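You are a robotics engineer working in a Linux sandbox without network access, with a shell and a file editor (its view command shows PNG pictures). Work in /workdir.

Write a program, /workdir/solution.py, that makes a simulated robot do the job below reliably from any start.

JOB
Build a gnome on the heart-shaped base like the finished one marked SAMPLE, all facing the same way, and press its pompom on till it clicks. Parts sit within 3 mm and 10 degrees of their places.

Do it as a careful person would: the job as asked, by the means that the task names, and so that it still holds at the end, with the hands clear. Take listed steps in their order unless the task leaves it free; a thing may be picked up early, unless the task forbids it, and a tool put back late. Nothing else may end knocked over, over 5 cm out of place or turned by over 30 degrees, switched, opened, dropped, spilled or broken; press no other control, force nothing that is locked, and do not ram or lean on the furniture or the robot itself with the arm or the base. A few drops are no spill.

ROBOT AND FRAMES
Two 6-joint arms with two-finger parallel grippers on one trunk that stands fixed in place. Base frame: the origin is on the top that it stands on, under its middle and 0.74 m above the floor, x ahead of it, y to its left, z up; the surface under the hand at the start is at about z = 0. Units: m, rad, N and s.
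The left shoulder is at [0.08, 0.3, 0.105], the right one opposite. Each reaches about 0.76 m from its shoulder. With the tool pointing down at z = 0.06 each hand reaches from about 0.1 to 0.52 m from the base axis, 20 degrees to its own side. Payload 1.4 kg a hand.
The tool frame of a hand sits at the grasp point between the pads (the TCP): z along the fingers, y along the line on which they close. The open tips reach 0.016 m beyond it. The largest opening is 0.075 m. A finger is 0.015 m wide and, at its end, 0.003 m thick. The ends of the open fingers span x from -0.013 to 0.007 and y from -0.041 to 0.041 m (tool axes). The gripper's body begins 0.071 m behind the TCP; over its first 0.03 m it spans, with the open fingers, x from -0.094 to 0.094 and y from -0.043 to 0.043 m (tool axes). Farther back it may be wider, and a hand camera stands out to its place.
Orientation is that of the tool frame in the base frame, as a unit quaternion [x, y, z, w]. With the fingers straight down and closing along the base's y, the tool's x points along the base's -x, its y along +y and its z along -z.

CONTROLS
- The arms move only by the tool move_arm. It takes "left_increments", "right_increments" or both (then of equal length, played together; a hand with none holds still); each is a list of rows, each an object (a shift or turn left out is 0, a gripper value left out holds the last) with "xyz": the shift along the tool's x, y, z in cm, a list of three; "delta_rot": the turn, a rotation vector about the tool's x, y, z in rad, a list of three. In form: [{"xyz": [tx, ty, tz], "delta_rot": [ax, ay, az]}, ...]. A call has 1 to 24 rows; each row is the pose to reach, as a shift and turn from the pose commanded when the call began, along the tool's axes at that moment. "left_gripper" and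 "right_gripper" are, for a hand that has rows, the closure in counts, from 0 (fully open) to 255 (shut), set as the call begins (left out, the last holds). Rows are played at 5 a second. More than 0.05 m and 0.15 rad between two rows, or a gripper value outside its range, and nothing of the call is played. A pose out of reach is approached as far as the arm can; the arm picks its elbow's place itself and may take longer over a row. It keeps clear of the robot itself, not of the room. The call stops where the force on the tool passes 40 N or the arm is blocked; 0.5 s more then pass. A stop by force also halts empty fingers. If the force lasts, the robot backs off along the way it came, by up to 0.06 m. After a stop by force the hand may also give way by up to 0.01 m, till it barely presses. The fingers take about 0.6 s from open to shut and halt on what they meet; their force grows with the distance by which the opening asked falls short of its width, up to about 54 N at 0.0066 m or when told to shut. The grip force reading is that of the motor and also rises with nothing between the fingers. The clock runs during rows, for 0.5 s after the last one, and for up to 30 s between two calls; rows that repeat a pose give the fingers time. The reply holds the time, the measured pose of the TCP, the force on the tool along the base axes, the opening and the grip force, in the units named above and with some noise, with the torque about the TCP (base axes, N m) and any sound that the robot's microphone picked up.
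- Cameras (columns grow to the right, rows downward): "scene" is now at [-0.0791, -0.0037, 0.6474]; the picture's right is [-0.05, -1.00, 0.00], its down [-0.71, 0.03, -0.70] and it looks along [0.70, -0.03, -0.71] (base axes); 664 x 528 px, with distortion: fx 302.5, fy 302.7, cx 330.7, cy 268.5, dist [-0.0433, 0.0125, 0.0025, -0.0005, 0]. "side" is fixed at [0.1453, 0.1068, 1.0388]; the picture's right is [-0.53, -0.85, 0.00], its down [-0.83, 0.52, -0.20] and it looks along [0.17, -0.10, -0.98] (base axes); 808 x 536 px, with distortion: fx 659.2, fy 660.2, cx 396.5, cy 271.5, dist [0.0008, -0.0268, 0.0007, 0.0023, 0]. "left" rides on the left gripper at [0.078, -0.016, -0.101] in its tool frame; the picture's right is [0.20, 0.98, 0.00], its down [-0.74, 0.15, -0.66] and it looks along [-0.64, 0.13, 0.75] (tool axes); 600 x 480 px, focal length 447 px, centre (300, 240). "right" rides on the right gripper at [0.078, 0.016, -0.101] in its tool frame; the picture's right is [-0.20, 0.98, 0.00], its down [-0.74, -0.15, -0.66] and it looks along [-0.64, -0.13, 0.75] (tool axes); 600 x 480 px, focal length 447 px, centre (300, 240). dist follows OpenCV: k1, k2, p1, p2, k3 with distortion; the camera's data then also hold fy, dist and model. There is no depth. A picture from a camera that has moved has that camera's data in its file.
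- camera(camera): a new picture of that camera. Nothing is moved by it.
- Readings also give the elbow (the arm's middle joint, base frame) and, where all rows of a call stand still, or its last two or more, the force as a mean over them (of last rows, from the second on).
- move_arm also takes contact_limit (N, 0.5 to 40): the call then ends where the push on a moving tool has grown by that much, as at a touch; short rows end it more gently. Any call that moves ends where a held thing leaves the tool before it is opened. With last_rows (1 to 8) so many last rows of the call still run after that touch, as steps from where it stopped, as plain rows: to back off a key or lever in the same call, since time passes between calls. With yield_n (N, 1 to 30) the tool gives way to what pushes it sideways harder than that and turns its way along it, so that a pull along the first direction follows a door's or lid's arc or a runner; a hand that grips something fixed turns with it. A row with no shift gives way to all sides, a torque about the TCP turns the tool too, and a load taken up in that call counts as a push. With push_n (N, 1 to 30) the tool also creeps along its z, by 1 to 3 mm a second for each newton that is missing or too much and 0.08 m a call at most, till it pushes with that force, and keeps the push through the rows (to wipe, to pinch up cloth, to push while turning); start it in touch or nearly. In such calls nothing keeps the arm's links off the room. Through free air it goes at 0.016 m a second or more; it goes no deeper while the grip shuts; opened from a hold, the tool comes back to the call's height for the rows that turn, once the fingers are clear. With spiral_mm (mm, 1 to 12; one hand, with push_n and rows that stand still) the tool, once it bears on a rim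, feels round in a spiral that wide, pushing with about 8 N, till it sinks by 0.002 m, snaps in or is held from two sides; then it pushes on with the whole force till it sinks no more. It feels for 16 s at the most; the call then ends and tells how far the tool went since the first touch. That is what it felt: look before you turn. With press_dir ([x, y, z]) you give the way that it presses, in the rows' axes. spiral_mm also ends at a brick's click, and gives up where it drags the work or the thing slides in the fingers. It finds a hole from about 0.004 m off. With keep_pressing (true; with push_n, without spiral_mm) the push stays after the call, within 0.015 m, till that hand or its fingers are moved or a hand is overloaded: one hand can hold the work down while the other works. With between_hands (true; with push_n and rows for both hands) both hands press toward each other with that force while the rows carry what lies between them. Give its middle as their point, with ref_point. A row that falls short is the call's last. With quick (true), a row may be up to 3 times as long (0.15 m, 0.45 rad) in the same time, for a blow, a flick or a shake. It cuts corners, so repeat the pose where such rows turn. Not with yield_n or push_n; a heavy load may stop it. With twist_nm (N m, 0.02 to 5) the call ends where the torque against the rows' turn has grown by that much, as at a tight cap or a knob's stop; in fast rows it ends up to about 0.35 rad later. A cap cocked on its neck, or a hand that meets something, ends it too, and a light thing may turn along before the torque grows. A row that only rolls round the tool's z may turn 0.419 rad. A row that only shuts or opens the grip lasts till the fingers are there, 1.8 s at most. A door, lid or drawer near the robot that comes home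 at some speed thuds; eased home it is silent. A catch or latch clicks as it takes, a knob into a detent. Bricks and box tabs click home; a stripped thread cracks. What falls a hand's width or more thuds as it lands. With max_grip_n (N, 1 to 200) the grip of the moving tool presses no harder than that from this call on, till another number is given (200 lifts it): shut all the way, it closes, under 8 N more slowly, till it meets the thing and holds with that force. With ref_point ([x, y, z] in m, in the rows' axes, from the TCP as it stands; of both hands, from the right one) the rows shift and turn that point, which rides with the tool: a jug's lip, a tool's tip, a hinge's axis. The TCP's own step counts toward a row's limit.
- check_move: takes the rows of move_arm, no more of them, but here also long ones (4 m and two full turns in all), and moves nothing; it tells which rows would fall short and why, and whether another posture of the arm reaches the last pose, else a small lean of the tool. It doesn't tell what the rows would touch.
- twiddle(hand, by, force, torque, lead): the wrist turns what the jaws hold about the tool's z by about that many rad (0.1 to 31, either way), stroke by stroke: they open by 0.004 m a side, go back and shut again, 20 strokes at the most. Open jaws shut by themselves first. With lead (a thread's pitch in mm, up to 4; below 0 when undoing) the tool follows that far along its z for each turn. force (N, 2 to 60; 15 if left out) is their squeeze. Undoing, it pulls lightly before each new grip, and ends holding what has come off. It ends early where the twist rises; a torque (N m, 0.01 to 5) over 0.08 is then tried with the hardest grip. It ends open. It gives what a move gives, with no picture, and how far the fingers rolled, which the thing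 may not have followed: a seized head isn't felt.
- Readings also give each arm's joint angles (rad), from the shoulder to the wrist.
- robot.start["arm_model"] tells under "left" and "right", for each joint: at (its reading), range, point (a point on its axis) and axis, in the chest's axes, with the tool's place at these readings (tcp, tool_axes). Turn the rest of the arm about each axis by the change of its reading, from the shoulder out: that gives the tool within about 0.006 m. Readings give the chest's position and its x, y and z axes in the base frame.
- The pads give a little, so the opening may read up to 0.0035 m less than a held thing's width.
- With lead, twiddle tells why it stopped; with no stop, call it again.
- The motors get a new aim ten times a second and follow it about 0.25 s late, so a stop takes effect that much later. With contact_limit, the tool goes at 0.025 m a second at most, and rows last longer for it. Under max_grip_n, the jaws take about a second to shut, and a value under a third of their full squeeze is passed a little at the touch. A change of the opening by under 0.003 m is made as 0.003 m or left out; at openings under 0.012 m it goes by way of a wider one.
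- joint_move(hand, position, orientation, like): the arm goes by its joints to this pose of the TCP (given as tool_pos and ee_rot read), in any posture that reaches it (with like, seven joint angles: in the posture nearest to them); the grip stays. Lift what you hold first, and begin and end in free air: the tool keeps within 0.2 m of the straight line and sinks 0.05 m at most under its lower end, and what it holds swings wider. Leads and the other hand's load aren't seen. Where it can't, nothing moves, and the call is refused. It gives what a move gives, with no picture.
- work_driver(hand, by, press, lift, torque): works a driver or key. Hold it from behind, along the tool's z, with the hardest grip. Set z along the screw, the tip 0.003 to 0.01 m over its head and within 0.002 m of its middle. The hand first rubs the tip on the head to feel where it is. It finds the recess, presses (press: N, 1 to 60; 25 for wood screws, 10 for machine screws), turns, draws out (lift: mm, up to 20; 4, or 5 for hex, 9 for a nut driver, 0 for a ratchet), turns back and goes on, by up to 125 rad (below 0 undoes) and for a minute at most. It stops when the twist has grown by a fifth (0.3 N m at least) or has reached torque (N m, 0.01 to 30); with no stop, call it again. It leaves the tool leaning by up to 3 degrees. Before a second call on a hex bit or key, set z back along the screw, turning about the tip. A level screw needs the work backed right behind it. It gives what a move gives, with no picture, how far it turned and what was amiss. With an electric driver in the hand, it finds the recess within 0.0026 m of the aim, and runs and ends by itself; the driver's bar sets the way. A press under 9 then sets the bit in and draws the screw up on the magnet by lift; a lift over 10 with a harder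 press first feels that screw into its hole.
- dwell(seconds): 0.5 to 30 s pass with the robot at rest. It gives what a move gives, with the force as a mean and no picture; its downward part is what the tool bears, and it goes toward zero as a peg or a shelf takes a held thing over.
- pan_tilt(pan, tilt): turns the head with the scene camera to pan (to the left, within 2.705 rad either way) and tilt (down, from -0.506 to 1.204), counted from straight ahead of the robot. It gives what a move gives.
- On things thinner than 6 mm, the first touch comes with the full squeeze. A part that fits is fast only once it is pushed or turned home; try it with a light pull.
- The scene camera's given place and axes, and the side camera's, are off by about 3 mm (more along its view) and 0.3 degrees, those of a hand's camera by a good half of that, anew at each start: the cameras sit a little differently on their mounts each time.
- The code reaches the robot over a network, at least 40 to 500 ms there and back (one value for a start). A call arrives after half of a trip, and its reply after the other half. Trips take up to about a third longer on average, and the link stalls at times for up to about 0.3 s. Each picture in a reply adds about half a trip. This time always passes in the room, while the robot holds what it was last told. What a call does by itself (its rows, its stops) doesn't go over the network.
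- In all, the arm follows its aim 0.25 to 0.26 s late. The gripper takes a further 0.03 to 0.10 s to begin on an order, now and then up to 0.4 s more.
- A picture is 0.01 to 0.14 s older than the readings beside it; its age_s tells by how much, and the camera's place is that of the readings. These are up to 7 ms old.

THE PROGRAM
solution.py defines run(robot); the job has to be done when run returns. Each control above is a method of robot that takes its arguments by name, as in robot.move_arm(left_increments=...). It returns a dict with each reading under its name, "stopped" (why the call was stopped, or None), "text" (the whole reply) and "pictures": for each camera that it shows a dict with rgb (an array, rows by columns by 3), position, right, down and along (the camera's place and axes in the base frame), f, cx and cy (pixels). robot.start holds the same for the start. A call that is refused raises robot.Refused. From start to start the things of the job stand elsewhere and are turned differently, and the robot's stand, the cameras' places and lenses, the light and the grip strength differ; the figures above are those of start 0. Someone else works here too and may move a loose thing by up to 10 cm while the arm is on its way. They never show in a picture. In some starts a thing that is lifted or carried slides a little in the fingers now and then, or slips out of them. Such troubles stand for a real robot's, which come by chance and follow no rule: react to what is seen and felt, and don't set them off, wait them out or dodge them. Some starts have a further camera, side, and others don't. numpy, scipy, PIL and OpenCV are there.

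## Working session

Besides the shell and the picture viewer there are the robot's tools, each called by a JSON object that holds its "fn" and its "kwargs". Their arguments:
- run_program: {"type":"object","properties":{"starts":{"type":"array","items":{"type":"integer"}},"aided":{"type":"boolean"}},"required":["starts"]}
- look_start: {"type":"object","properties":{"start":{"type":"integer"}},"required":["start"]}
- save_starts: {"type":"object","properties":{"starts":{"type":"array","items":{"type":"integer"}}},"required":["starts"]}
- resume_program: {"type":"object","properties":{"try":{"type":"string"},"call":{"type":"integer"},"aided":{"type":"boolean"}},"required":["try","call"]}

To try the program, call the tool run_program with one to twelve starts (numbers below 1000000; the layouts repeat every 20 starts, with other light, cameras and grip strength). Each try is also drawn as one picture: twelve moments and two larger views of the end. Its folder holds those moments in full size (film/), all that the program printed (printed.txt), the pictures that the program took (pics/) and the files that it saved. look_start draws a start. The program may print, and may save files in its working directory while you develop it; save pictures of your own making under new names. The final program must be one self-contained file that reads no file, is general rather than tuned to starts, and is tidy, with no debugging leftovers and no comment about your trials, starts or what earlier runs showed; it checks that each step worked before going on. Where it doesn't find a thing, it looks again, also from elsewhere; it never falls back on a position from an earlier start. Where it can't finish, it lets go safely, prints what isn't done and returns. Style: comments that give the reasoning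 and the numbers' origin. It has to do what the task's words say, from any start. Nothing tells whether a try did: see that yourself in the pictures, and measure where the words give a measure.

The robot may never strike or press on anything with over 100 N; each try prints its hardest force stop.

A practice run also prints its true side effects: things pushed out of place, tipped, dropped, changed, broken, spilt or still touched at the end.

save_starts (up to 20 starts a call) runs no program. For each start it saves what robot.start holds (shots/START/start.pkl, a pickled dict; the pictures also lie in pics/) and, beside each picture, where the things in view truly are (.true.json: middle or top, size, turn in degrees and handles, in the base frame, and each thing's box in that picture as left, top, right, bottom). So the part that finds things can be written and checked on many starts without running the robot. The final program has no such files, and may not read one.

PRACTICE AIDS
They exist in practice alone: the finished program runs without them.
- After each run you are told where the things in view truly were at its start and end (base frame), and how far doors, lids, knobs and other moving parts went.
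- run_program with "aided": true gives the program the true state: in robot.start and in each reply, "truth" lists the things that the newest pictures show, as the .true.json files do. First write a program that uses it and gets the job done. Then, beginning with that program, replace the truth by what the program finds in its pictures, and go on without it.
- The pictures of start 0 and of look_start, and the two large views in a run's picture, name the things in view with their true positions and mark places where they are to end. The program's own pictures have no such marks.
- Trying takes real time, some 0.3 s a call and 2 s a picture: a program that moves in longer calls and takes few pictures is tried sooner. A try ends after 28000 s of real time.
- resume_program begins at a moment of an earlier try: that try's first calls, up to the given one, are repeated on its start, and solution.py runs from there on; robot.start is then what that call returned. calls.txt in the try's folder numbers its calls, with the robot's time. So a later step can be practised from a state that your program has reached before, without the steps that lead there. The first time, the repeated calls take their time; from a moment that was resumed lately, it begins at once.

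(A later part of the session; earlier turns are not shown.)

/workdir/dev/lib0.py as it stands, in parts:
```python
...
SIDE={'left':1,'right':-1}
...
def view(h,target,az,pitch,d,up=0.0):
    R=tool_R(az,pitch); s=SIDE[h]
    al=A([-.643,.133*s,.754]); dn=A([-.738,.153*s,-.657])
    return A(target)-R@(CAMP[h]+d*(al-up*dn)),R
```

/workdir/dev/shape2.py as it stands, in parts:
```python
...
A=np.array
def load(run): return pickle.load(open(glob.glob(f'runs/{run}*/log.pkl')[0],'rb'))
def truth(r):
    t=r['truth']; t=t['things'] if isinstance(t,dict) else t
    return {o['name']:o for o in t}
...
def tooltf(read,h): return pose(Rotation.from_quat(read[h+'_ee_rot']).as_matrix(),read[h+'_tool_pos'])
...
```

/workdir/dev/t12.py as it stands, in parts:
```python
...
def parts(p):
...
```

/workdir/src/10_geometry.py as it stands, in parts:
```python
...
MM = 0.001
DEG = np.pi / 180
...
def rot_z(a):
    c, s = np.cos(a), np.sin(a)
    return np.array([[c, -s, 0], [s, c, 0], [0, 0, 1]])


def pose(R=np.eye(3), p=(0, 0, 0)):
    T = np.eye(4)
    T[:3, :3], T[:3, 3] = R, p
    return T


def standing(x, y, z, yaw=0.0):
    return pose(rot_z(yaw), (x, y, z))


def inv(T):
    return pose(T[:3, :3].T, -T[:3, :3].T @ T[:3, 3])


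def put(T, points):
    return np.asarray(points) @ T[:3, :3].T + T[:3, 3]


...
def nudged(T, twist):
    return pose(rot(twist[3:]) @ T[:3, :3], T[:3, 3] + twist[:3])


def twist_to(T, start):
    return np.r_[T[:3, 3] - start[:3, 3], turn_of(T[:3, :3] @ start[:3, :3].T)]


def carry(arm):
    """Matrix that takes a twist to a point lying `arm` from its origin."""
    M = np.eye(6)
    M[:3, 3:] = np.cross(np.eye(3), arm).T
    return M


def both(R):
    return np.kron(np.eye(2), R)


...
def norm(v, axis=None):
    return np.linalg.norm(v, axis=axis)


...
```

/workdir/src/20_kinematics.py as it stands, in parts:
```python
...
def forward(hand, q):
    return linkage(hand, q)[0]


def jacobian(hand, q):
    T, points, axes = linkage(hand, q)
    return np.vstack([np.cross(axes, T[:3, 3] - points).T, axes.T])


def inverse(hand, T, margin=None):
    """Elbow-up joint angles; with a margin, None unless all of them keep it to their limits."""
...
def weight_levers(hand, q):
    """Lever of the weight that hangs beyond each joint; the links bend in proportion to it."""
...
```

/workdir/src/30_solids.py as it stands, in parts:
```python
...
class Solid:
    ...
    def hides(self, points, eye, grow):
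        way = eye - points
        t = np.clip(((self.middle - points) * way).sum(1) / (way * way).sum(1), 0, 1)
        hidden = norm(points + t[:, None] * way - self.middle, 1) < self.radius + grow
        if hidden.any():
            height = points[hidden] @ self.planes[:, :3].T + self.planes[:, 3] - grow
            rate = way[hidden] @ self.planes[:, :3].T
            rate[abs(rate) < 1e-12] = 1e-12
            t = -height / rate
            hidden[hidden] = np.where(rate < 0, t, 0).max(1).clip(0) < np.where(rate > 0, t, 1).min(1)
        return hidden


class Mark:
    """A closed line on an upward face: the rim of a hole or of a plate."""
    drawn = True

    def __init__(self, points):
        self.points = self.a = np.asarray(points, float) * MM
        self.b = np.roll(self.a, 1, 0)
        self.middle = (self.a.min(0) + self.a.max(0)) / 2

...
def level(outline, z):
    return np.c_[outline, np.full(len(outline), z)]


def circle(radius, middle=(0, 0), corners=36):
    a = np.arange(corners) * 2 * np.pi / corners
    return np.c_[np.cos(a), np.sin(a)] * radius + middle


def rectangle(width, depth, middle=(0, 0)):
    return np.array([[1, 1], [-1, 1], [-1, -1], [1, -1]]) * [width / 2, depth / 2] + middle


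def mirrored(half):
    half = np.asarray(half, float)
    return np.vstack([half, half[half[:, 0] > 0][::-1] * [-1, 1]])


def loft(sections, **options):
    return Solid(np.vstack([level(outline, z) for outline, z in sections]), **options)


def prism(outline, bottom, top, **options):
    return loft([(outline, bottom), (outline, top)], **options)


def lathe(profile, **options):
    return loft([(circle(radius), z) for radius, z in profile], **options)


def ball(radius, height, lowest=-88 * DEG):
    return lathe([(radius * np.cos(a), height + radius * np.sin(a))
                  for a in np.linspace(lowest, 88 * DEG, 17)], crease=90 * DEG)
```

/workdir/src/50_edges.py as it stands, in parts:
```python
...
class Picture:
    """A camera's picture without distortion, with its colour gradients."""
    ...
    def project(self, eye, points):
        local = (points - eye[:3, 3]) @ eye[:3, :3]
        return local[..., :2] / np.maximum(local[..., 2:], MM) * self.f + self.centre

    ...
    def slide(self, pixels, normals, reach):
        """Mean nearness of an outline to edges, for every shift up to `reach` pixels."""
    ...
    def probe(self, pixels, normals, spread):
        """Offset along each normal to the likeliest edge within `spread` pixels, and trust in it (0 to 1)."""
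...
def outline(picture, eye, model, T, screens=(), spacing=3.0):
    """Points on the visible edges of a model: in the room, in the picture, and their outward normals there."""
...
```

View /workdir/v/a.png

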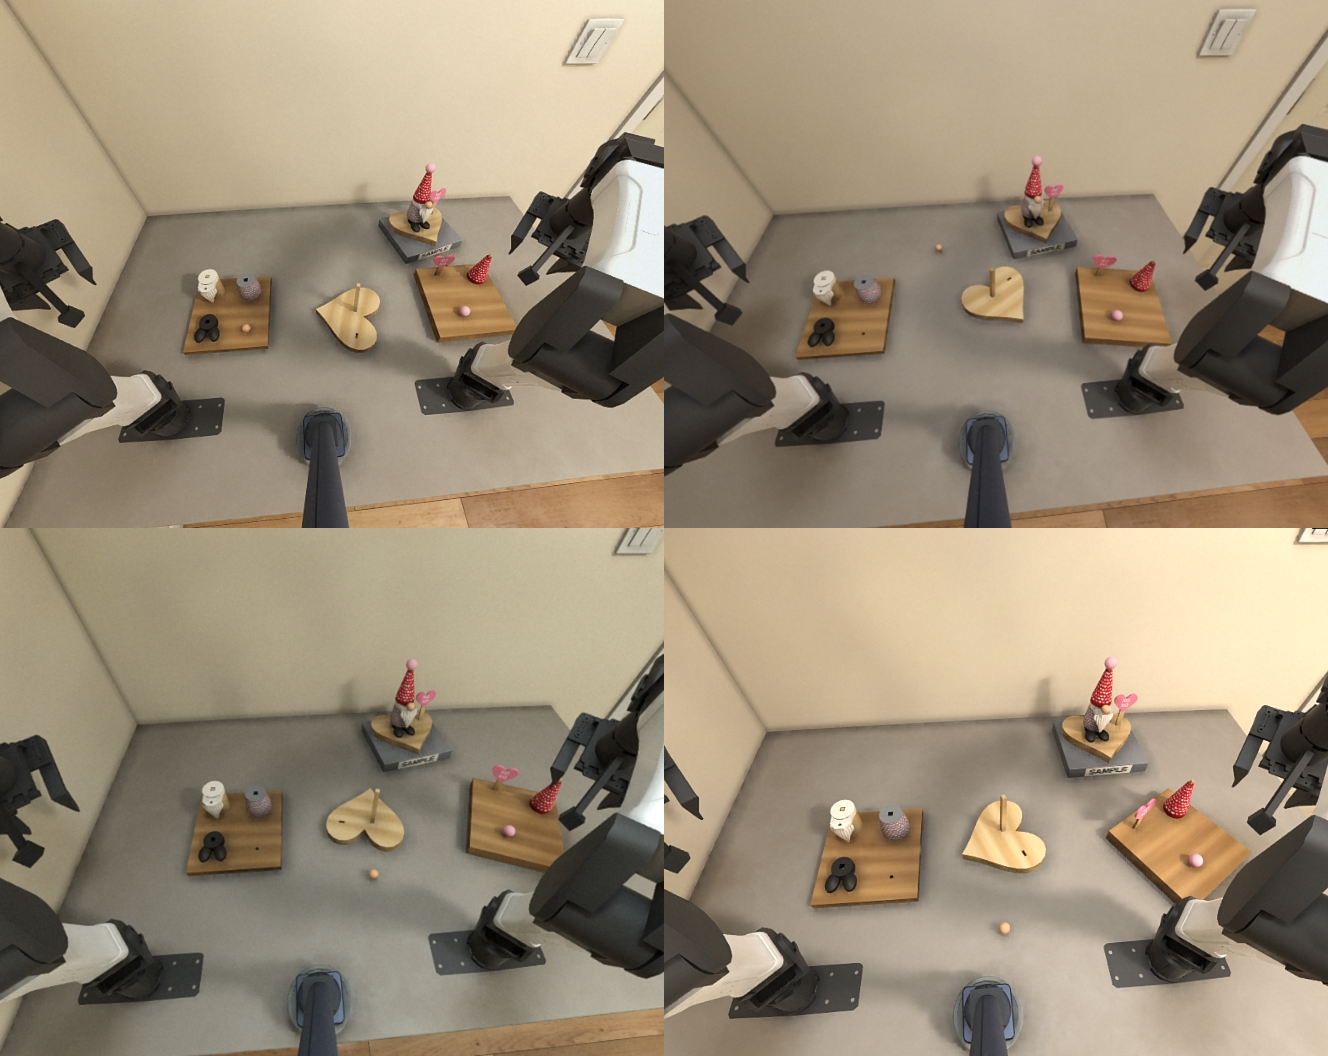

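```bash
cd /workdir; python - <<'E'
import re
s=open('src/30_solids.py').read()
s=s.replace('''        return hidden


class Mark''','''        return hidden

    def distance(self, points):
        """A lower bound of each point's distance; it is exact opposite a face."""
        far = norm(points - self.middle, 1) - self.radius
        near = far < 0.08
        far[near] = np.maximum(far[near], (points[near] @ self.planes[:, :3].T + self.planes[:, 3]).max(1))
        return far


class Mark''')
s=s.replace('''def lathe(profile, **options):
    return loft([(circle(radius), z) for radius, z in profile], **options)''','''def lathe(profile, middle=(0, 0), **options):
    return loft([(circle(radius, middle), z) for radius, z in profile], **options)''')
open('src/30_solids.py','w').write(s)
E
cat > src/40_models.py <<'E'
# ---------------------------------------------------------------- the kit
# Millimetres, measured on close-ups of the parts. A model stands on its origin
# and faces its -y. Solids that are not drawn only hide and obstruct.

HEART = np.array([[0, 40.3], [0.5, 42.1], [4.9, 49.4], [12.3, 59.7], [22.9, 69.9], [36.2, 76.8], [50.5, 78.4],
                  [63.9, 74.0], [75.0, 64.7], [82.5, 51.6], [85.0, 36.2], [82.3, 20.4], [75.0, 5.3], [63.9, -9.1],
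                  [50.4, -22.7], [36.2, -36.0], [22.9, -48.7], [12.2, -60.3], [4.6, -69.8], [0, -75.7]])
POST, POST_TOP = (-14, 20), 128.3
SLOT = (52, 32)
NOSE_HOLE = (0, -33.5)
BALL_HEIGHT = {"nose": 16.0, "pompom": 11.5}


def plate(bottom):
    return [Mark(level(mirrored(HEART), bottom + 20))] + [
        prism(HEART * [side, 1], bottom, bottom + 20, drawn=False) for side in (1, -1)]


def slab(width, depth, height):
    return [Mark(level(rectangle(width, depth), height)), prism(rectangle(width, depth), 0, height, drawn=False)]


def square_hole(height):
    return Mark(level(rectangle(9.65, 9.65), height))


def toe(side):
    sole = circle(1, corners=24) * [12.4, 19.6] @ rot_z(side * 10.5 * DEG)[:2, :2].T
    return loft([(sole * size + [side * 15.5, -26.9], z) for size, z in
                 [(0.95, 0), (1, 5.6), (0.97, 8.5), (0.72, 11.5), (0.45, 13.2), (0.1, 14)]], crease=90 * DEG)


def stake_half(side):
    return Solid([[side * x * 0.319, y, 77.6 + z * 0.310] for x, z in HEART for y in (-2.4, 2.4)], crease=50 * DEG)


MODELS = {
    "base": plate(0) + [Mark(level(rectangle(12.4, 4.7, SLOT), 20)),
                        loft([(rectangle(side, side, POST), z) for side, z in
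                              [(8.95, 20), (8.95, POST_TOP - 1.9), (6.95, POST_TOP)]], crease=40 * DEG)],
    "sample": slab(190, 170, 30) + plate(30) + [
        lathe([(30, 50), (30, 140), (13, 242)], POST, drawn=False),
        prism(rectangle(56, 40, (-14, -10)), 50, 148, drawn=False),
        prism(rectangle(55, 6, SLOT), 50, 137, drawn=False)],
    "beard board": slab(190, 200, 15) + [lathe([(21.9, 15), (21.9, 68.8)], (-45, 60)),
                                         prism(rectangle(9, 9, (-45, 60)), 69, 80, drawn=False)],
    "hat board": slab(190, 200, 28),
    "shoes": [lathe([(20.1, 0), (20.1, 16)]), square_hole(16), toe(1), toe(-1)],
    "body": [lathe([(22.5, 0), (27.6, 5), (27.8, 11), (27.5, 20), (25.75, 32), (22.0, 55)], crease=40 * DEG),
             square_hole(55)],
    "beard": [lathe([(22.55, 0), (22.55, 12)]), square_hole(12),
              prism(mirrored([[20.1, -5], [19.1, -29.6], [8, -42.1]]), 0.5, 8.35),
              Mark(level(circle(3.0, NOSE_HOLE, 16), 8.35)),
              Solid([[side * x, y, z] for side in (1, -1) for x, y, z in
                     [(22, -22, 0), (22, -22, -12), (18, -34, 0), (16, -34, -14), (6, -42, 0), (5, -42, -20),
                      (1, -36, -47), (8, -28, -25)]], drawn=False)],
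    "nose": [ball(9.5, BALL_HEIGHT["nose"]), lathe([(2.25, 0), (2.25, 8)])],
    "stake": [stake_half(1), stake_half(-1), prism(rectangle(11.7, 3.5), 0, 66)],
    "hat": [lathe([(22.8, 0), (23.5, 3), (23.2, 7), (22.2, 13), (6.15, 84.1)], crease=40 * DEG),
            lathe([(2.8, 84.1), (2.8, 92.9), (1.8, 93.9)], crease=90 * DEG)],
    "pompom": [ball(12.46, BALL_HEIGHT["pompom"], -67 * DEG)],
}

# Where the kit keeps each part. This is only where to look first.
STOCK = {"shoes": ("beard board", (-45, -35, 15)), "body": ("beard board", (45, 50, 15)),
         "beard": ("beard board", (-45, 60, 69)), "nose": ("beard board", (45, -55, 7.2)),
         "stake": ("hat board", (-45, 75, 3)), "hat": ("hat board", (55, 55, 28)),
         "pompom": ("hat board", (-20, -42, 28))}
BOARD_HEIGHT = {"beard board": 15 * MM, "hat board": 28 * MM}

# Where each part ends, as on the sample.
SEAT = {"shoes": ("base", (*POST, 20)), "body": ("base", (*POST, 36)), "beard": ("base", (*POST, 91)),
        "nose": ("beard", (*NOSE_HOLE, 1.3)), "stake": ("base", (*SLOT, 3)), "hat": ("base", (*POST, 103)),
        "pompom": ("hat", (0, 0, 85))}


def offset(millimetres):
    return pose(p=np.array(millimetres) * MM)


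# ---------------------------------------------------------------- the hands
# Millimetres in the tool frame, measured with one hand's camera on the other hand.

# Sections of a finger: z, least and greatest x, and its inner and outer face beyond half the opening.
FINGER = np.array([[15, -5.06, 5.71, 0, 2.7], [2.4, -16.66, 5.93, 0, 4.84], [-11.66, -29.16, 5.77, 0.73, 7.44],
                   [-36, -52.2, 5.83, 2.5, 17.5], [-60, -90, 7, 2.5, 28]])
FULL_OPENING = 0.0751
HAND_BODY = [prism(rectangle(115, 130, (-37, 0)), -90, -58, drawn=False),
             lathe([(32, -200), (32, -90)], (-44, 0), drawn=False)]


@lru_cache(64)
def hand_model(opening):
    def section(side, z, low, high, inner, outer):
        return [[x, side * (opening / MM / 2 + y), z] for x in (low, high) for y in (inner, outer)]

    return HAND_BODY + [Solid(section(side, *FINGER[k]) + section(side, *FINGER[k + 1]), k < 2, 100 * DEG)
                        for k in range(4) for side in (1, -1)]


def camera_mount(hand):
    s = SIDE[hand]
    u, _, v = np.linalg.svd([[0.2033 * s, -0.738, -0.6433], [0.979, 0.1533 * s, 0.1335 * s], [0, -0.657, 0.754]])
    return pose(u @ v, (0.078, -0.016 * s, -0.101))
E
sed -i '1s/.*/from functools import lru_cache\n\nimport cv2/' src/10_geometry.py
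cat > dev/t14.py <<'E'
exec(open('dev/shape2.py').read())
for run in ('002','007_start21'):
  for e in load(run)[:4]:
    if e['cam']=='scene': print({k:v for k,v in e['pic'].items() if k!='rgb'}); continue
    v=Picture(e['pic']); T=tooltf(e['read'],e['cam']); print(e['cam'],twist_to(v.told@inv(camera_mount(e['cam'])),T)*1000, (inverse(e['cam'],v.told@inv(camera_mount(e['cam'])))-np.delete(e['read'][e['cam']+'_joint angles'],2))*1000)
print({k:v for k,v in e['pic'].items() if k!='rgb'}); print(e['read'])
E
python dev/t14.py
```

```text
{'position': array([-0.087, -0.001,  0.635]), 'right': array([-0.018, -1.   ,  0.   ]), 'down': array([-0.814,  0.015, -0.58 ]), 'along': array([ 0.58 , -0.011, -0.815]), 'f': 324.9, 'cx': 330.7, 'cy': 268.5, 'fy': 325.1, 'dist': array([-0.043,  0.013,  0.003, -0.001,  0.   ]), 'model': 'radial', 'age_s': 0.049}
left [-0.146  1.007 -0.348 -0.046 -0.159 -1.776] [-3.055 -1.016  2.148 -0.229 -0.384 -4.835]
left [-0.478  0.387 -0.234 -0.289 -0.02   0.434] [-3.902 -1.688  2.266 -0.564 -0.671 -4.034]
left [-0.265  1.171 -0.461 -2.294 -2.091  0.932] [-6.101  0.389  1.515 -3.341 -1.989 -6.609]
{'position': array([-0.085, -0.006,  0.639]), 'right': array([-0.08 , -0.997,  0.   ]), 'down': array([-0.782,  0.063, -0.62 ]), 'along': array([ 0.618, -0.05 , -0.785]), 'f': 287.1, 'cx': 330.7, 'cy': 268.5, 'fy': 287.2, 'dist': array([-0.043,  0.013,  0.003, -0.001,  0.   ]), 'model': 'radial', 'age_s': 0.016}
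left [ 0.834 -0.459 -0.194 -0.552  0.79  -0.663] [ 1.456  4.718  1.652 -3.614 -0.92   1.137]
right [ 0.602 -0.423  0.059 -1.581  0.506  2.348] [ -7.559  -1.303  -0.052  -2.189  -1.257 -10.316]
{'position': array([ 0.068, -0.211,  0.152]), 'right': array([ 0.67 ,  0.742, -0.027]), 'down': array([ 0.297, -0.234,  0.926]), 'along': array([ 0.68 , -0.629, -0.377]), 'f': 447.1, 'cx': 300.0, 'cy': 240.0, 'age_s': 0.044}
{'stopped': None, 'clock': 13.7, 'left_tool_pos': [0.1861, 0.2904, 0.1242], 'left_ee_rot': [-0.041, 0.955, 0.045, 0.292], 'left_wrist_force': [1.2, 1.8, 2.1], 'left_ft_torque': [0.0, 0.04, -0.04], 'left_gripper_width': 0.0749, 'left_grasp_force': 0.1, 'left_joint angles': [0.349, -0.962, 0.0, 2.391, 1.183, 1.868, 0.354], 'left_elbow': [-0.1249, 0.3669, 0.2561], 'right_tool_pos': [0.1534, -0.2901, 0.0981], 'right_ee_rot': [0.253, 0.939, -0.116, 0.2], 'right_wrist_force': [1.3, -0.1, 2.2], 'right_ft_torque': [0.09, -0.03, -0.02], 'right_gripper_width': 0.0749, 'right_grasp_force': 0.0, 'right_joint angles': [0.531, -0.796, 0.0, 2.41, 1.403, 2.023, 1.028], 'right_elbow': [-0.086, -0.3851, 0.29], 'right hand out of reach, approached as far as the arm can': "row 8 (row 8: the arm would meet the robot's body; short by 0.009 m and 0.035 rad)", "right joints allow a turn about the tool's z of": [0.0, -0.524], 'chest position': [-0.0, -0.0001, 0.105], 'chest axes': [[1.0, 0.0, 0.0], [0.0, 1.0, 0.0], [0.0, 0.0, 1.0]], 'head pan, tilt': [-0.08, 0.902], 'truth': [{'name': 'gnome base', 'centre': [0.259, -0.074, 0.064], 'size': [0.17, 0.154, 0.128], 'yaw': 165.0, 'tilt': 0, 'foot_top_z': [0.0, 0.128]}, {'name': 'gnome shoe block', 'centre': [0.247, 0.255, 0.023], 'size': [0.056, 0.067, 0.016], 'yaw': -90.0, 'tilt': 0, 'foot_top_z': [0.015, 0.031]}, {'name': 'gnome body', 'centre':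 [0.345, 0.165, 0.043], 'size': [0.055, 0.055, 0.055], 'yaw': -90.0, 'tilt': 0, 'foot_top_z': [0.015, 0.07]}, {'name': 'gnome beard', 'centre': [0.345, 0.255, 0.052], 'size': [0.045, 0.065, 0.059], 'yaw': -90.0, 'tilt': 0, 'foot_top_z': [0.022, 0.081]}, {'name': 'gnome nose', 'centre': [0.24, 0.165, 0.02], 'size': [0.019, 0.019, 0.025], 'yaw': -90.0, 'tilt': 0, 'foot_top_z': [0.007, 0.033]}, {'name': 'gnome hat', 'centre': [0.332, -0.426, 0.075], 'size': [0.047, 0.047, 0.094], 'yaw': -89.0, 'tilt': 0, 'foot_top_z': [0.028, 0.122]}, {'name': 'heart stake', 'centre': [0.35, -0.325, 0.054], 'size': [0.054, 0.005, 0.102], 'yaw': -89.0, 'tilt': 0, 'foot_top_z': [0.003, 0.105]}, {'name': 'pink pompom', 'centre': [0.231, -0.352, 0.04], 'size': [0.025, 0.025, 0.024], 'yaw': -89.0, 'tilt': 0, 'foot_top_z': [0.028, 0.052]}, {'name': 'hat board', 'centre': [0.276, -0.371, 0.014], 'size': [0.19, 0.2, 0.028], 'yaw': -89.0, 'tilt': 0, 'foot_top_z': [0.0, 0.028]}, {'name': 'beard board', 'centre': [0.295, 0.21, 0.041], 'size': [0.19, 0.2, 0.081], 'yaw': -90.0, 'tilt': 0, 'foot_top_z': [0.0, 0.081]}, {'name': 'sample gnome', 'centre': [0.522, -0.329, 0.121], 'size': [0.19, 0.17, 0.242], 'yaw': -73.0, 'tilt': 0, 'foot_top_z': [0.0, 0.242]}]}
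```

```bash
cd /workdir; cat > dev/t14.py <<'E'
exec(open('dev/shape2.py').read())
np.set_printoptions(precision=5)
for h in SIDE:
  X=[];Y=[]
  for run in ('002','003_start3','003_start8'):
    for e in load(run):
      if e['cam']!=h: continue
      v=Picture(e['pic']); T=tooltf(e['read'],h); X.append(twist_to(inv(T)@v.told,camera_mount(h))*1000)
      Y.append(twist_to(forward(h,np.delete(e['read'][h+'_joint angles'],2)),T)*1000)
  X=A(X); print(h,len(X),np.median(X,0),X.std(0)); print(np.mean(Y,0),np.std(Y,0))
print(e['pic']['position'],e['pic']['right'])
E
python dev/t14.py
```

```text
left 102 [0.2234  0.58412 0.21566 0.91483 0.10708 0.58536] [0.54235 0.50905 0.31135 1.06147 1.06774 1.13033]
[-0.01629 -0.0228  -0.01636  0.11986  0.08358 -0.08667] [0.22406 0.24928 0.23245 1.28107 0.92607 1.19279]
right 96 [-0.69346 -0.03495  0.21064  0.21846  1.34779 -0.49713] [0.33217 0.50946 0.22726 1.42907 0.8376  0.96094]
[-0.00545  0.02294 -0.04165  0.0124  -0.16809 -0.06646] [0.2089  0.2012  0.27213 1.23747 1.24632 1.22469]
[ 0.2117 -0.1369  0.2787] [-0.7531  0.6541  0.0708]
```

```bash
cd /workdir; cat > dev/t14.py <<'E'
exec(open('dev/shape2.py').read())
np.set_printoptions(precision=2)
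for h in SIDE:
  for run in ('002','003_start3','003_start8'):
    X=[]
    for e in load(run):
      if e['cam']!=h: continue
      v=Picture(e['pic']); T=tooltf(e['read'],h); X.append(twist_to(inv(T)@v.told,camera_mount(h))*1000)
    X=A(X); print(h,len(X),np.median(X,0),X.std(0))
  X=[]
  for s in range(20):
    st=pickle.load(open(f'shots/{s}/start.pkl','rb')); X.append(twist_to(inv(tooltf(st,h))@Picture(st['pictures'][h]).told,camera_mount(h))*1000)
  print(np.mean(X,0),np.std(X,0))
E
python dev/t14.py
```

```text
left 12 [ 0.33  0.58  0.26  0.94 -0.27  1.03] [0.57 0.39 0.15 0.89 0.79 0.93]
left 45 [ 0.56 -0.01  0.03  1.01 -0.69  1.  ] [0.26 0.49 0.31 1.19 0.81 0.78]
left 45 [-0.17  0.75  0.33  0.91  0.82 -0.43] [0.49 0.24 0.23 0.95 0.82 0.97]
[-0.5   0.25  0.37  0.33  0.46  0.82] [0.58 0.65 0.15 1.28 0.97 0.65]
right 6 [-0.59  0.67  0.22  0.77  0.13 -0.36] [0.12 0.12 0.21 0.72 0.71 0.94]
right 45 [-0.93  0.26  0.24  1.52  1.39 -0.3 ] [0.24 0.33 0.21 1.08 0.86 1.07]
right 45 [-0.51 -0.48  0.17 -0.75  1.35 -0.65] [0.31 0.24 0.23 0.96 0.76 0.77]
[-0.53  0.15  0.07  0.09  0.12 -0.54] [0.4  0.55 0.15 1.38 1.04 1.33]
```

```bash
cd /workdir; cat > dev/t14.py <<'E'
exec(open('dev/shape2.py').read())
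np.set_printoptions(precision=2)
for h in SIDE:
  for run in ('003_start3','003_start8'):
   for src in ('tool','joint'):
    M=[];Y=[]
    for e in load(run):
      if e['cam']!=h: continue
      v=Picture(e['pic']); T=tooltf(e['read'],h) if src=='tool' else forward(h,np.delete(e['read'][h+'_joint angles'],2))
      Y.append(twist_to(v.told@inv(camera_mount(h)),T)*1000); M.append(np.c_[both(T[:3,:3]),np.eye(6)])
    x=np.linalg.lstsq(np.vstack(M),np.concatenate(Y),rcond=None)[0]; r=A(Y)-A(M)@x
    print(h,src,x,r.std(0))
E
python dev/t14.py
```

```text
left tool [-0.43 -0.23 -0.16  0.41  0.38  0.86 -0.39  0.81 -0.47 -1.28 -0.14 -0.4 ] [0.19 0.21 0.2  0.8  0.95 0.84]
left joint [-0.37 -0.22 -0.23  0.11  0.81 -0.19 -0.25  0.78 -0.52 -1.72 -0.62 -1.23] [0.26 0.28 0.29 1.18 0.87 0.91]
left tool [-0.33 -0.08 -0.05  0.4   0.65  0.76  0.81  0.45 -0.54 -0.27  1.    0.93] [0.16 0.14 0.15 0.73 0.67 1.09]
left joint [-0.37 -0.05 -0.06  0.56  0.26  1.27  0.72  0.49 -0.5   0.03  1.11  1.49] [0.19 0.24 0.25 1.03 0.82 0.93]
right tool [-0.28  0.04  0.    0.19 -0.02 -0.62  0.28  0.62 -0.17 -1.75  0.19 -0.82] [0.2  0.16 0.19 0.71 0.98 1.02]
right joint [-0.25  0.12  0.17 -0.5   0.74 -1.3   0.32  0.53  0.06 -1.38 -0.48 -1.68] [0.27 0.24 0.33 0.97 0.92 0.96]
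right tool [-0.17  0.26  0.27 -0.04  0.47  0.21  0.71 -0.17  0.06 -0.5   0.78  1.12] [0.17 0.17 0.15 0.79 0.68 0.9 ]
right joint [-0.2   0.26  0.16 -0.07  0.16 -0.41  0.73 -0.19 -0.03 -0.67  1.32  0.72] [0.2  0.19 0.33 0.82 0.98 0.78]
```

```bash
cd /workdir; python - <<'E'
s=open('src/40_models.py').read()
s=s[:s.index('\n\ndef camera_mount')]
open('src/40_models.py','w').write(s)
E
cat >> src/50_edges.py <<'E'
class Match:
    """Fit of a model's outline to a picture, given the covariance `doubt` of its twist from T.

    It yields the twist, its quality (mean trust in the outline's points: about 0.8 where
    the thing is, 0.3 anywhere else) and what the picture alone tells, as normal equations.
    """

    def __init__(self, picture, eye, model, T, doubt, screens=()):
        self.picture, self.eye, self.model, self.T, self.doubt, self.screens = picture, eye, model, T, doubt, screens
        self.twist, self.quality, self.count, self.surprise = np.zeros(6), 0.0, 0, 0.0
        points, pixels, normals, rates = self.trace(self.twist)
        self.in_view = len(points) >= 12
        if self.in_view:
            spread = np.sqrt((rates @ doubt * rates).sum(1).max())
            guesses = [np.zeros(6)] + (self.guesses(points, normals, rates) if spread > 1.5 else [])
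            self.twist = max((self.refine(guess, (2.5, 1.7)) for guess in guesses), key=lambda fit: fit[0])[1]
            self.twist = self.refine(self.twist, (1.4, 1.1, 1.0))[1]

    def trace(self, twist):
        T = nudged(self.T, twist)
        size = max(norm(piece.points - piece.middle, 1).max() for piece in self.model)
        spacing = np.clip(size * self.picture.f / norm(T[:3, 3] - self.eye[:3, 3]) / 20, 1.5, 5)
        points, pixels, normals, _ = outline(self.picture, self.eye, self.model, T, self.screens, spacing)
        slope = self.picture.slope(self.eye, points, normals)
        return points, pixels, normals, np.c_[slope, np.cross(points - T[:3, 3], slope)]

    def guesses(self, points, normals, rates):
        """The few best twists of a coarse search: slides across the picture, at several turns and distances."""
        picture, eye, middle = self.picture, self.eye, points.mean(0)
        slope = picture.slope(eye, np.array([middle, middle]), np.eye(2))
        drift = np.c_[slope, np.cross(middle - self.T[:3, 3], slope)]
        scatter = drift @ self.doubt @ drift.T + 0.5 * np.eye(2)
        weight = np.linalg.inv(scatter)
        follow = self.doubt @ drift.T @ weight
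        variances, ways = np.linalg.eigh(self.doubt - follow @ drift @ self.doubt)
        root = ways * np.sqrt(variances.clip(0))
        _, sizes, modes = np.linalg.svd(rates @ root / np.sqrt(len(rates)), full_matrices=False)
        # Steps of 2.5 pixels along the two modes that deform the outline most, out to 2.5 sigma.
        steps = [np.arange(-n, n + 1) * 2.5 / max(n, 1) for n in np.minimum(sizes[:2], (7, 2)).astype(int)]
        reach = int(min(3 * np.sqrt(scatter.diagonal().max()) + 2, 110))
        shifts = np.indices((2 * reach + 1,) * 2)[::-1].reshape(2, -1).T - reach
        penalty = (shifts @ weight * shifts).sum(1)
        found = []
        for amounts in product(*steps):
            twist = root @ modes[:2].T @ amounts
            pixels = picture.project(eye, put(nudged(self.T, twist) @ inv(self.T), points))
            inside = picture.inside(pixels)
            if inside.sum() >= 8:
                score = picture.slide(pixels[inside], normals[inside], reach).ravel()
                score = score - 0.008 * (penalty + np.dot(amounts, amounts))
                found.append((score.max(), twist + follow @ shifts[score.argmax()]))
        return [twist for _, twist in sorted(found, key=lambda guess: -guess[0])[:3]]

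    def refine(self, twist, spreads):
        for spread in spreads:
            points, pixels, normals, rates = self.trace(twist)
            self.count = len(points)
            if self.count < 12:
                self.quality = 0.0
                return -np.inf, twist
            offsets, trust = self.picture.probe(pixels, normals, spread)
            self.quality = trust.mean()
            weights = trust / max(1, 0.7 * spread) ** 2
            offsets = offsets + rates @ twist
            # Blur and shading move all edges outward or inward alike, by some 0.3 pixels: that is left free.
            common, total = weights @ rates, weights.sum() + 1 / 0.3 ** 2
            self.information = rates.T @ (rates * weights[:, None]) - np.outer(common, common) / total
            self.evidence = rates.T @ (weights * offsets) - common * (weights @ offsets) / total
            pull = np.linalg.solve(np.eye(6) + self.information @ self.doubt, self.evidence)
            twist = self.doubt @ pull
            self.surprise = pull @ twist
        return self.quality - 0.004 * self.surprise, twist


E
sed -i '1s/.*/from functools import lru_cache\nfrom itertools import product/' src/10_geometry.py
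cat > src/55_belief.py <<'E'
# ---------------------------------------------------------------- belief

def sigmas(shift, turn):
    """Six standard deviations of a twist from millimetres and degrees, one or three of each."""
    return np.r_[np.broadcast_to(shift, 3) * MM, np.broadcast_to(turn, 3) * DEG]


def read_pose(reply, hand):
    return pose(Rotation.from_quat(reply[hand + "_ee_rot"]).as_matrix(), reply[hand + "_tool_pos"])


class Belief:
    """One Kalman filter over the errors of both arms, the cameras' mounts and the poses of all things.

    The readings are millimetres and degrees off, while the fits have play of under a millimetre.
    Every picture ties its camera to what it shows, so that the filter learns the arms as they work.
    Cameras and things are frames that hang on a parent: the room (None), a hand or another thing.
    """

    # What the model of an arm leaves unexplained; it changes gradually with the posture.
    WOBBLE = sigmas((0.6, 0.6, 0.9), 0.13)

    def __init__(self, start):
        self.P, self.slot, self.terms, self.parent, self.local = np.zeros((0, 0)), {}, {}, {}, {}
        self.q, self.opening, self.slack, self.mount = {}, {}, {}, {}
        for hand in SIDE:
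            # Six offsets of the joints, the sag of the four loaded ones, and the backlash of the first.
            self.add_terms(hand, np.r_[np.array([1.5, 1.5, 1.5, 2, 2, 4]) * DEG, [0.07] * 4, 0.07 * DEG])
            self.terms[hand][10] = 0.14 * DEG
            self.add_terms(hand + " wobble", self.WOBBLE)
            self.q[hand], self.slack[hand] = inverse(hand, read_pose(start, hand)), 0.0
            self.opening[hand] = start[hand + "_gripper_width"]
            self.mount[hand] = inv(read_pose(start, hand)) @ Picture(start["pictures"][hand]).told
            self.place(hand + " camera", hand, self.mount[hand], sigmas(2, 0.2))
            self.place(hand + " fingers", hand, pose(), sigmas(0.05, 0.02))

    def reserve(self, name, sigma):
        if name not in self.slot:
            self.slot[name] = slice(len(self.P), len(self.P) + len(sigma))
            self.P = np.pad(self.P, (0, len(sigma)))
        own = self.slot[name]
        self.P[own, :] = self.P[:, own] = 0
        self.P[own, own] = np.diag(sigma ** 2)

    def add_terms(self, name, sigma):
        self.reserve(name, sigma)
        self.terms[name] = np.zeros(len(sigma))

    def place(self, name, parent, local, sigma):
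        self.reserve(name, sigma)
        self.parent[name], self.local[name] = parent, local

    def forget(self, name):
        for child in self.children(name):
            self.forget(child)
        self.parent.pop(name, None)
        self.local.pop(name, None)

    def loosen(self, name, sigma):
        """Allow that a frame has moved by this much, along its parent's axes."""
        self.P[self.slot[name], self.slot[name]] += np.diag(sigma ** 2)

    def children(self, name):
        return [child for child in self.things() if self.parent[child] == name]

    def things(self):
        return [name for name in MODELS if name in self.local]

    def root(self, name):
        """The hand that carries a frame, or None."""
        return name if name is None or name in SIDE else self.root(self.parent[name])

    def moved(self, hand, q):
        """Take a new reading of an arm that has moved."""
        own = self.slot[hand + " wobble"]
        kept = 0.97 * np.exp(-norm(q - self.q[hand]) / 0.8)
        self.P[own, :] *= kept
        self.P[:, own] *= kept
        self.terms[hand + " wobble"] *= kept
        self.loosen(hand + " wobble", self.WOBBLE * np.sqrt(1 - kept ** 2))
        self.q[hand] = q

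    def joint_rates(self, hand, q):
        return np.c_[np.eye(6), np.diag(weight_levers(hand, q))[:, 1:5], self.slack[hand] * np.eye(6)[0]]

    def tool_at(self, hand, q):
        """Where the tool truly is when the joints read q."""
        return nudged(forward(hand, q + self.joint_rates(hand, q) @ self.terms[hand]), self.terms[hand + " wobble"])

    def joints_for(self, hand, T, margin=None):
        """What the joints read when the tool truly is at T."""
        true = inverse(hand, nudged(T, -self.terms[hand + " wobble"]), margin)
        if true is None:
            return None
        q = true
        for _ in range(2):
            q = true - self.joint_rates(hand, q) @ self.terms[hand]
        within = margin is None or (np.all(q > JOINT_MIN + margin) and np.all(q < JOINT_MAX - margin))
        return q if within else None

    def pose(self, name):
        if name is None:
            return pose()
        if name in SIDE:
            return self.tool_at(name, self.q[name])
        return self.pose(self.parent[name]) @ self.local[name]

    def rates(self, name):
        """How a frame's twist in the room depends on the errors."""
        J = np.zeros((6, len(self.P)))
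        if name in SIDE:
            J[:, self.slot[name]] = jacobian(name, self.q[name]) @ self.joint_rates(name, self.q[name])
            J[:, self.slot[name + " wobble"]] = np.eye(6)
        elif name is not None:
            R = self.pose(self.parent[name])[:3, :3]
            J = carry(R @ self.local[name][:3, 3]) @ self.rates(self.parent[name])
            J[:, self.slot[name]] += both(R)
        return J

    def rates_from(self, name, other):
        """The same for a frame's twist as another frame sees it, still along the room's axes."""
        return self.rates(name) - carry(self.pose(name)[:3, 3] - self.pose(other)[:3, 3]) @ self.rates(other)

    def doubt(self, name, other):
        H = self.rates_from(name, other)
        return H @ self.P @ H.T

    def hang(self, name, parent):
        """Give a frame another parent without moving it."""
        change = np.eye(len(self.P))
        change[self.slot[name]] = both(self.pose(parent)[:3, :3].T) @ self.rates_from(name, parent)
        self.P = change @ self.P @ change.T
        self.parent[name], self.local[name] = parent, inv(self.pose(parent)) @ self.pose(name)

    def absorb(self, name, camera, match):
        # However many points a fit has, models and lens leave it some 0.2 pixels and 0.15 degrees off.
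        distance = norm(self.pose(name)[:3, 3] - self.pose(camera)[:3, 3])
        floor = np.diag(sigmas(0.2 * distance / match.picture.f / MM, 0.15) ** 2)
        H = self.rates_from(name, camera)
        PH = self.P @ H.T
        gain = PH @ np.linalg.inv(np.eye(6) + match.information @ (H @ PH + floor))
        step = gain @ match.evidence
        self.P -= gain @ match.information @ PH.T
        self.P = (self.P + self.P.T) / 2
        for key in self.terms:
            self.terms[key] += step[self.slot[key]]
        for key in self.local:
            self.local[key] = nudged(self.local[key], step[self.slot[key]])

    def model(self, name):
        return MODELS[name] if name in MODELS else hand_model(round(self.opening[name.split()[0]], 4))

    def screens(self, but=None):
        """All that may hide something. An edge close beside a finger is left out too, lest it be mistaken."""
        return ([(MODELS[name], self.pose(name), 0.2 * MM) for name in self.things() if name != but]
                + [(self.model(name), self.pose(name), 1.2 * MM)
                   for name in ("left fingers", "right fingers") if name != but])

    def see(self, picture, camera, name, moved_by=None):
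        """Fit a frame's model to a picture and learn from it: True, False, or None where it is out of view.

        If it does not fit where it should be, it may have moved by the standard deviations `moved_by`.
        """
        given = picture, self.pose(camera), self.model(name), self.pose(name)
        doubt, screens = self.doubt(name, camera), self.screens(name)
        match = Match(*given, doubt, screens)
        if not match.in_view:
            return None
        if moved_by is not None and (match.quality < 0.62 or match.surprise > 14):
            axes = both(self.pose(self.parent[name])[:3, :3])
            wider = Match(*given, doubt + axes @ np.diag(moved_by ** 2) @ axes.T, screens)
            if wider.quality > max(0.5, match.quality + (0.1 if match.surprise < 14 else -0.01)):
                self.loosen(name, moved_by)
                match = wider
        if match.quality < 0.45 or match.surprise > 30:
            return False
        self.absorb(name, camera, match)
        return True


E
cat > dev/t15.py <<'E'
exec(open('dev/shape2.py').read())
import sys
NAMES={'base':'gnome base','shoes':'gnome shoe block','body':'gnome body','beard':'gnome beard','nose':'gnome nose','hat':'gnome hat','stake':'heart stake','pompom':'pink pompom','sample':'sample gnome','beard board':'beard board','hat board':'hat board'}
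BOX={n:(lambda p:(p.min(0)+p.max(0))/2)(np.vstack([x.points for x in m])) for n,m in MODELS.items()}
def tpose(n,o):
    T=standing(*o['centre'],o['yaw']*DEG); return T@pose(p=-BOX[n])
_ab=Belief.absorb
def absorb(s,name,cam,m):
    LOG.append(f'{name}:{m.quality:.2f}/{m.count}/{m.surprise:.0f}'); _ab(s,name,cam,m)
Belief.absorb=absorb
if __name__=='__main__' and 'NOMAIN' not in globals():
  for run,s in (('003_start3',3),('003_start8',8)):
    st=pickle.load(open(f'shots/{s}/start.pkl','rb')); B=Belief(st); L=load(run); tr={}
    for e in L: tr.update(truth(e))
    for n in ('base','beard board','hat board','sample'): B.place(n,None,nudged(tpose(n,tr[NAMES[n]]),[.003,-.002,0,0,0,.02]),sigmas((4,4,.2),(.05,.05,2)))
    for n,(b,p) in STOCK.items():
        if n!='nose': B.place(n,b,offset(p),sigmas((1.5,1.5,.3),(.2,.2,1)))
    for i,e in enumerate(L[:70]):
        if e['cam']=='scene': continue
        for h in SIDE:
            q=inverse(h,tooltf(e['read'],h)); B.opening[h]=e['read'][h+'_gripper_width']
            if norm(q-B.q[h])>.012: B.slack[h]=-np.sign(q[0]-B.q[h][0]); B.moved(h,q)
        t=time.time(); v=Picture(e['pic']); h=e['cam']; LOG=[]
        for n in [h+' fingers']+B.things()+[OTHER[h]+' fingers']:
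            if B.see(v,h+' camera',n)==False: LOG.append(n+':X')
        if i%4==0 or i<3: print(i,h,'%.1fs'%(time.time()-t),*LOG)
    for n in ('base','hat','shoes'): print(n,twist_to(B.pose(n),tpose(n,tr[NAMES[n]]))*1000)
    for h in SIDE: print(B.terms[h][:6]/DEG,B.terms[h][6:],twist_to(B.local[h+' camera'],B.mount[h])*1000)
E
python dev/t15.py
```

```text
1 left 0.6s left fingers:0.97/87/0 base:0.86/233/1 sample:0.95/16/1 beard board:0.95/56/1 body:0.74/109/1
2 left 0.2s left fingers:0.96/88/0 base:0.88/227/2 sample:0.96/23/0 beard board:0.94/56/0 hat board:0.92/16/0 body:0.80/71/1
4 left 0.1s left fingers:0.96/88/0 base:0.85/215/3 beard board:0.93/63/0 hat board:0.94/23/0 body:0.81/72/0
8 left 0.2s left fingers:0.92/89/0 base:0.94/205/0 sample:0.92/38/0 beard board:0.87/29/1 hat board:0.99/26/0 stake:0.93/30/0
12 left 0.1s left fingers:0.93/89/0 base:0.86/229/2 sample:0.75/45/0 hat board:0.95/61/0 stake:0.62/104/0 hat:0.96/13/0 pompom:0.77/42/0
16 left 0.1s left fingers:0.96/89/0 base:0.90/238/1 sample:0.78/44/1 hat board:0.97/53/0 stake:0.62/66/0
20 left 0.1s left fingers:0.89/89/0 base:0.93/203/1 sample:0.88/78/0 beard board:0.87/19/0 hat board:0.99/39/0 pompom:X
24 left 0.1s left fingers:0.92/89/0 base:0.87/224/1 sample:0.83/50/4 beard board:0.92/52/1 hat board:0.93/38/0 body:0.76/50/0
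28 right 0.2s right fingers:0.97/86/0 base:0.83/229/4 sample:0.92/36/2 beard board:0.91/37/5 hat board:0.92/22/0 body:0.70/82/1
32 right 0.2s right fingers:0.93/85/0 base:0.81/229/3 beard board:0.86/49/3 shoes:0.74/113/1 body:0.63/47/0
36 right 0.2s right fingers:0.98/85/0 base:0.81/246/4 beard board:0.89/46/1 body:0.73/84/1
40 right 0.1s right fingers:0.97/85/0 base:0.80/231/3 beard board:0.85/78/0 shoes:0.71/103/1 body:0.66/174/2 beard:0.55/70/0
44 right 0.1s right fingers:0.97/85/0 base:0.79/248/1 beard board:0.86/50/0 body:0.70/103/1
48 right 0.1s right fingers:0.95/85/0 base:0.82/227/9 beard board:0.90/46/2 body:0.59/43/0
52 right 0.1s right fingers:0.96/85/0 base:0.82/209/13 sample:0.91/44/2 beard board:0.95/41/0 hat board:0.84/15/0 body:0.65/198/9
56 left 0.2s left fingers:0.87/89/0 base:0.87/76/2 sample:0.80/84/0 hat board:0.94/97/1 stake:0.63/177/0 hat:0.78/93/0 pompom:0.64/44/0
60 right 0.1s right fingers:0.80/85/0 beard board:0.58/35/0 shoes:0.77/98/1 body:0.54/147/0 beard:0.71/181/3 left fingers:0.93/23/0
68 left 0.2s left fingers:X base:0.88/172/1 sample:0.83/27/0 hat board:0.94/96/0 stake:0.68/163/4 hat:0.90/84/1 pompom:0.63/58/0
base [ 3.14   1.013  0.518  0.648  0.753 10.912]
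hat [ 7.6    1.839  0.376 -0.502  2.452 12.175]
shoes [ -0.418   1.794   0.595   2.168   8.264 -26.508]
[-0.444  1.137 -0.695  1.224  0.82   0.248] [-0.025 -0.003  0.037  0.018  0.002] [ 0.222 -1.115 -0.538 -6.07  -1.61  -4.181]
[ 0.839  0.769 -1.031 -0.903  0.835 -4.775] [-0.015  0.046  0.044  0.002  0.002] [ 0.475 -1.377 -0.841 -0.134 -2.841  0.337]
1 left 0.3s left fingers:0.96/87/2 base:0.83/242/1 sample:0.80/37/2 hat board:0.95/48/1 stake:0.74/85/0
2 left 0.2s left fingers:0.98/87/0 base:0.87/224/1 sample:0.78/54/1 hat board:0.95/54/1 stake:0.75/92/0
4 left 0.2s left fingers:0.94/87/0 base:0.88/238/5 sample:0.73/31/0 hat board:0.95/26/0 pompom:0.48/13/2
8 left 0.1s left fingers:0.93/87/0 base:0.92/241/3 sample:0.63/38/4 hat board:0.93/60/0 stake:0.72/103/2 hat:0.86/24/0 pompom:0.61/37/1
12 left 0.1s left fingers:0.90/87/0 base:0.90/234/2 sample:0.78/59/1 hat board:0.91/63/1 hat:0.83/45/1 pompom:0.59/43/0
16 left 0.1s left fingers:0.92/87/0 base:0.86/239/1 sample:0.70/35/0 hat board:0.95/64/0 pompom:0.59/44/0
20 left 0.1s left fingers:0.95/86/0 base:0.92/219/1 sample:0.80/49/0 hat board:0.94/59/0 stake:0.72/166/2 hat:0.94/70/0 pompom:0.56/32/0
24 left 0.2s left fingers:0.92/86/0 base:0.87/221/5 sample:0.77/81/1 hat board:0.94/44/0 hat:0.93/80/2 pompom:0.58/51/2
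28 right 0.1s right fingers:0.98/87/0 base:0.83/245/12 sample:0.83/25/0 hat board:0.94/65/1
32 right 0.1s right fingers:0.98/87/0 base:0.90/229/3 sample:0.60/29/0 beard board:0.93/18/0 body:0.89/15/2
36 right 0.1s right fingers:0.98/87/0 base:0.86/191/6 beard board:0.86/43/5 body:0.82/51/1
40 right 0.1s right fingers:0.97/88/0 base:0.84/229/5
44 right 0.1s right fingers:0.98/88/0 base:0.88/219/2 beard board:0.89/40/2 body:0.85/44/0
48 right 0.2s right fingers:0.95/88/0 base:0.91/226/4 sample:0.61/38/0 beard board:0.91/43/3 shoes:0.74/31/3 body:0.51/86/1
52 right 0.1s right fingers:0.97/88/0 base:0.91/233/3 sample:0.80/45/0 beard board:0.99/20/0 hat board:0.91/51/0 body:0.86/47/1 stake:0.74/64/1
56 left 0.2s left fingers:0.85/87/0 base:0.83/42/1 sample:0.80/64/0 hat board:0.92/96/0 stake:0.70/177/1 hat:0.79/115/1 pompom:0.59/48/0
60 right 0.2s right fingers:0.89/88/0 beard board:0.72/57/1 shoes:0.78/185/6 body:0.58/188/5 beard:0.74/174/0 left fingers:0.90/25/1
68 left 0.2s left fingers:X base:0.87/93/1 sample:0.83/68/0 hat board:0.92/110/0 stake:0.76/176/0 hat:0.83/118/0 pompom:0.54/57/0
base [  5.293  -3.357   0.731   1.521   1.907 -11.352]
hat [  0.552  -5.22    0.415  -0.858   0.517 -21.202]
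shoes [ 11.331  -2.529   0.639   0.767   9.275 -53.297]
[ 0.769  0.48  -1.106 -1.46  -0.234 -1.298] [-0.003  0.027  0.007  0.087  0.002] [-0.074 -2.692  1.433 -1.45  -1.411  1.741]
[-0.305  1.021 -0.349  0.297  1.587 -2.84 ] [-0.015  0.005  0.061 -0.029  0.002] [-0.14   0.824  0.081  1.633  0.973  3.189]
```

```bash
cd /workdir; cat >> dev/t15.py <<'E'
    print('sig',np.sqrt(np.diag(B.doubt('base',None)))*1000, tr['gnome base'],truth(L[0])['gnome base'])
    cal=pickle.load(open('dev/cal.pkl','rb'))
    for h in SIDE: print('cal',cal[str(s),h][:6]/DEG,cal[str(s),h][6:12])
    for n in ('beard board','hat board'): print(n,twist_to(B.pose(n),tpose(n,tr[NAMES[n]]))*1000)
    print(twist_to(B.local['shoes'],offset(STOCK['shoes'][1]))*1000)
E
python dev/t15.py | grep -v fingers
```

```text
base [ 3.14   1.013  0.518  0.648  0.753 10.912]
hat [ 7.6    1.839  0.376 -0.502  2.452 12.175]
shoes [ -0.418   1.794   0.595   2.168   8.264 -26.508]
[-0.444  1.137 -0.695  1.224  0.82   0.248] [-0.025 -0.003  0.037  0.018  0.002] [ 0.222 -1.115 -0.538 -6.07  -1.61  -4.181]
[ 0.839  0.769 -1.031 -0.903  0.835 -4.775] [-0.015  0.046  0.044  0.002  0.002] [ 0.475 -1.377 -0.841 -0.134 -2.841  0.337]
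sig [0.554 0.726 0.129 0.54  0.594 1.768] {'name': 'gnome base', 'centre': [0.315, -0.006, 0.064], 'size': [0.17, 0.154, 0.128], 'yaw': -99.0, 'tilt': 0, 'foot_top_z': [0.0, 0.128]} {'name': 'gnome base', 'centre': [0.315, -0.006, 0.064], 'size': [0.17, 0.154, 0.128], 'yaw': -99.0, 'tilt': 0, 'foot_top_z': [0.0, 0.128]}
cal [-0.11   0.895 -0.954  1.099  0.824  0.213] [-0.    -0.004  0.024  0.004 -0.003 -0.   ]
cal [ 0.832  0.152 -0.12  -0.839  0.765 -4.022] [-0.     0.002  0.011  0.023 -0.003 -0.   ]
beard board [ 0.086  0.61  -0.513  1.587  1.096  8.603]
hat board [ 6.03  -0.005  0.306  0.506  0.054 12.097]
[ -0.856   0.289  -0.003  -7.155   0.381 -35.115]
base [  5.293  -3.357   0.731   1.521   1.907 -11.352]
hat [  0.552  -5.22    0.415  -0.858   0.517 -21.202]
shoes [ 11.331  -2.529   0.639   0.767   9.275 -53.297]
[ 0.769  0.48  -1.106 -1.46  -0.234 -1.298] [-0.003  0.027  0.007  0.087  0.002] [-0.074 -2.692  1.433 -1.45  -1.411  1.741]
[-0.305  1.021 -0.349  0.297  1.587 -2.84 ] [-0.015  0.005  0.061 -0.029  0.002] [-0.14   0.824  0.081  1.633  0.973  3.189]
sig [0.471 0.606 0.137 0.545 0.578 1.546] {'name': 'gnome base', 'centre': [0.259, -0.034, 0.064], 'size': [0.17, 0.154, 0.128], 'yaw': 10.0, 'tilt': 0, 'foot_top_z': [0.0, 0.128]} {'name': 'gnome base', 'centre': [0.259, -0.034, 0.064], 'size': [0.17, 0.154, 0.128], 'yaw': 10.0, 'tilt': 0, 'foot_top_z': [0.0, 0.128]}
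cal [ 1.296 -1.488  1.053 -2.11  -0.085 -0.046] [-0.     0.044  0.01   0.045  0.023 -0.   ]
cal [ 1.081  0.797 -0.962  0.342  1.664 -1.737] [ 0.     0.001  0.053  0.039 -0.032  0.   ]
beard board [  9.344  -4.089  -0.342   0.176   0.414 -20.058]
hat board [  1.387  -3.185   0.193   0.201   0.772 -19.348]
[ -0.892   1.089  -0.041  -8.863   0.509 -33.24 ]
```

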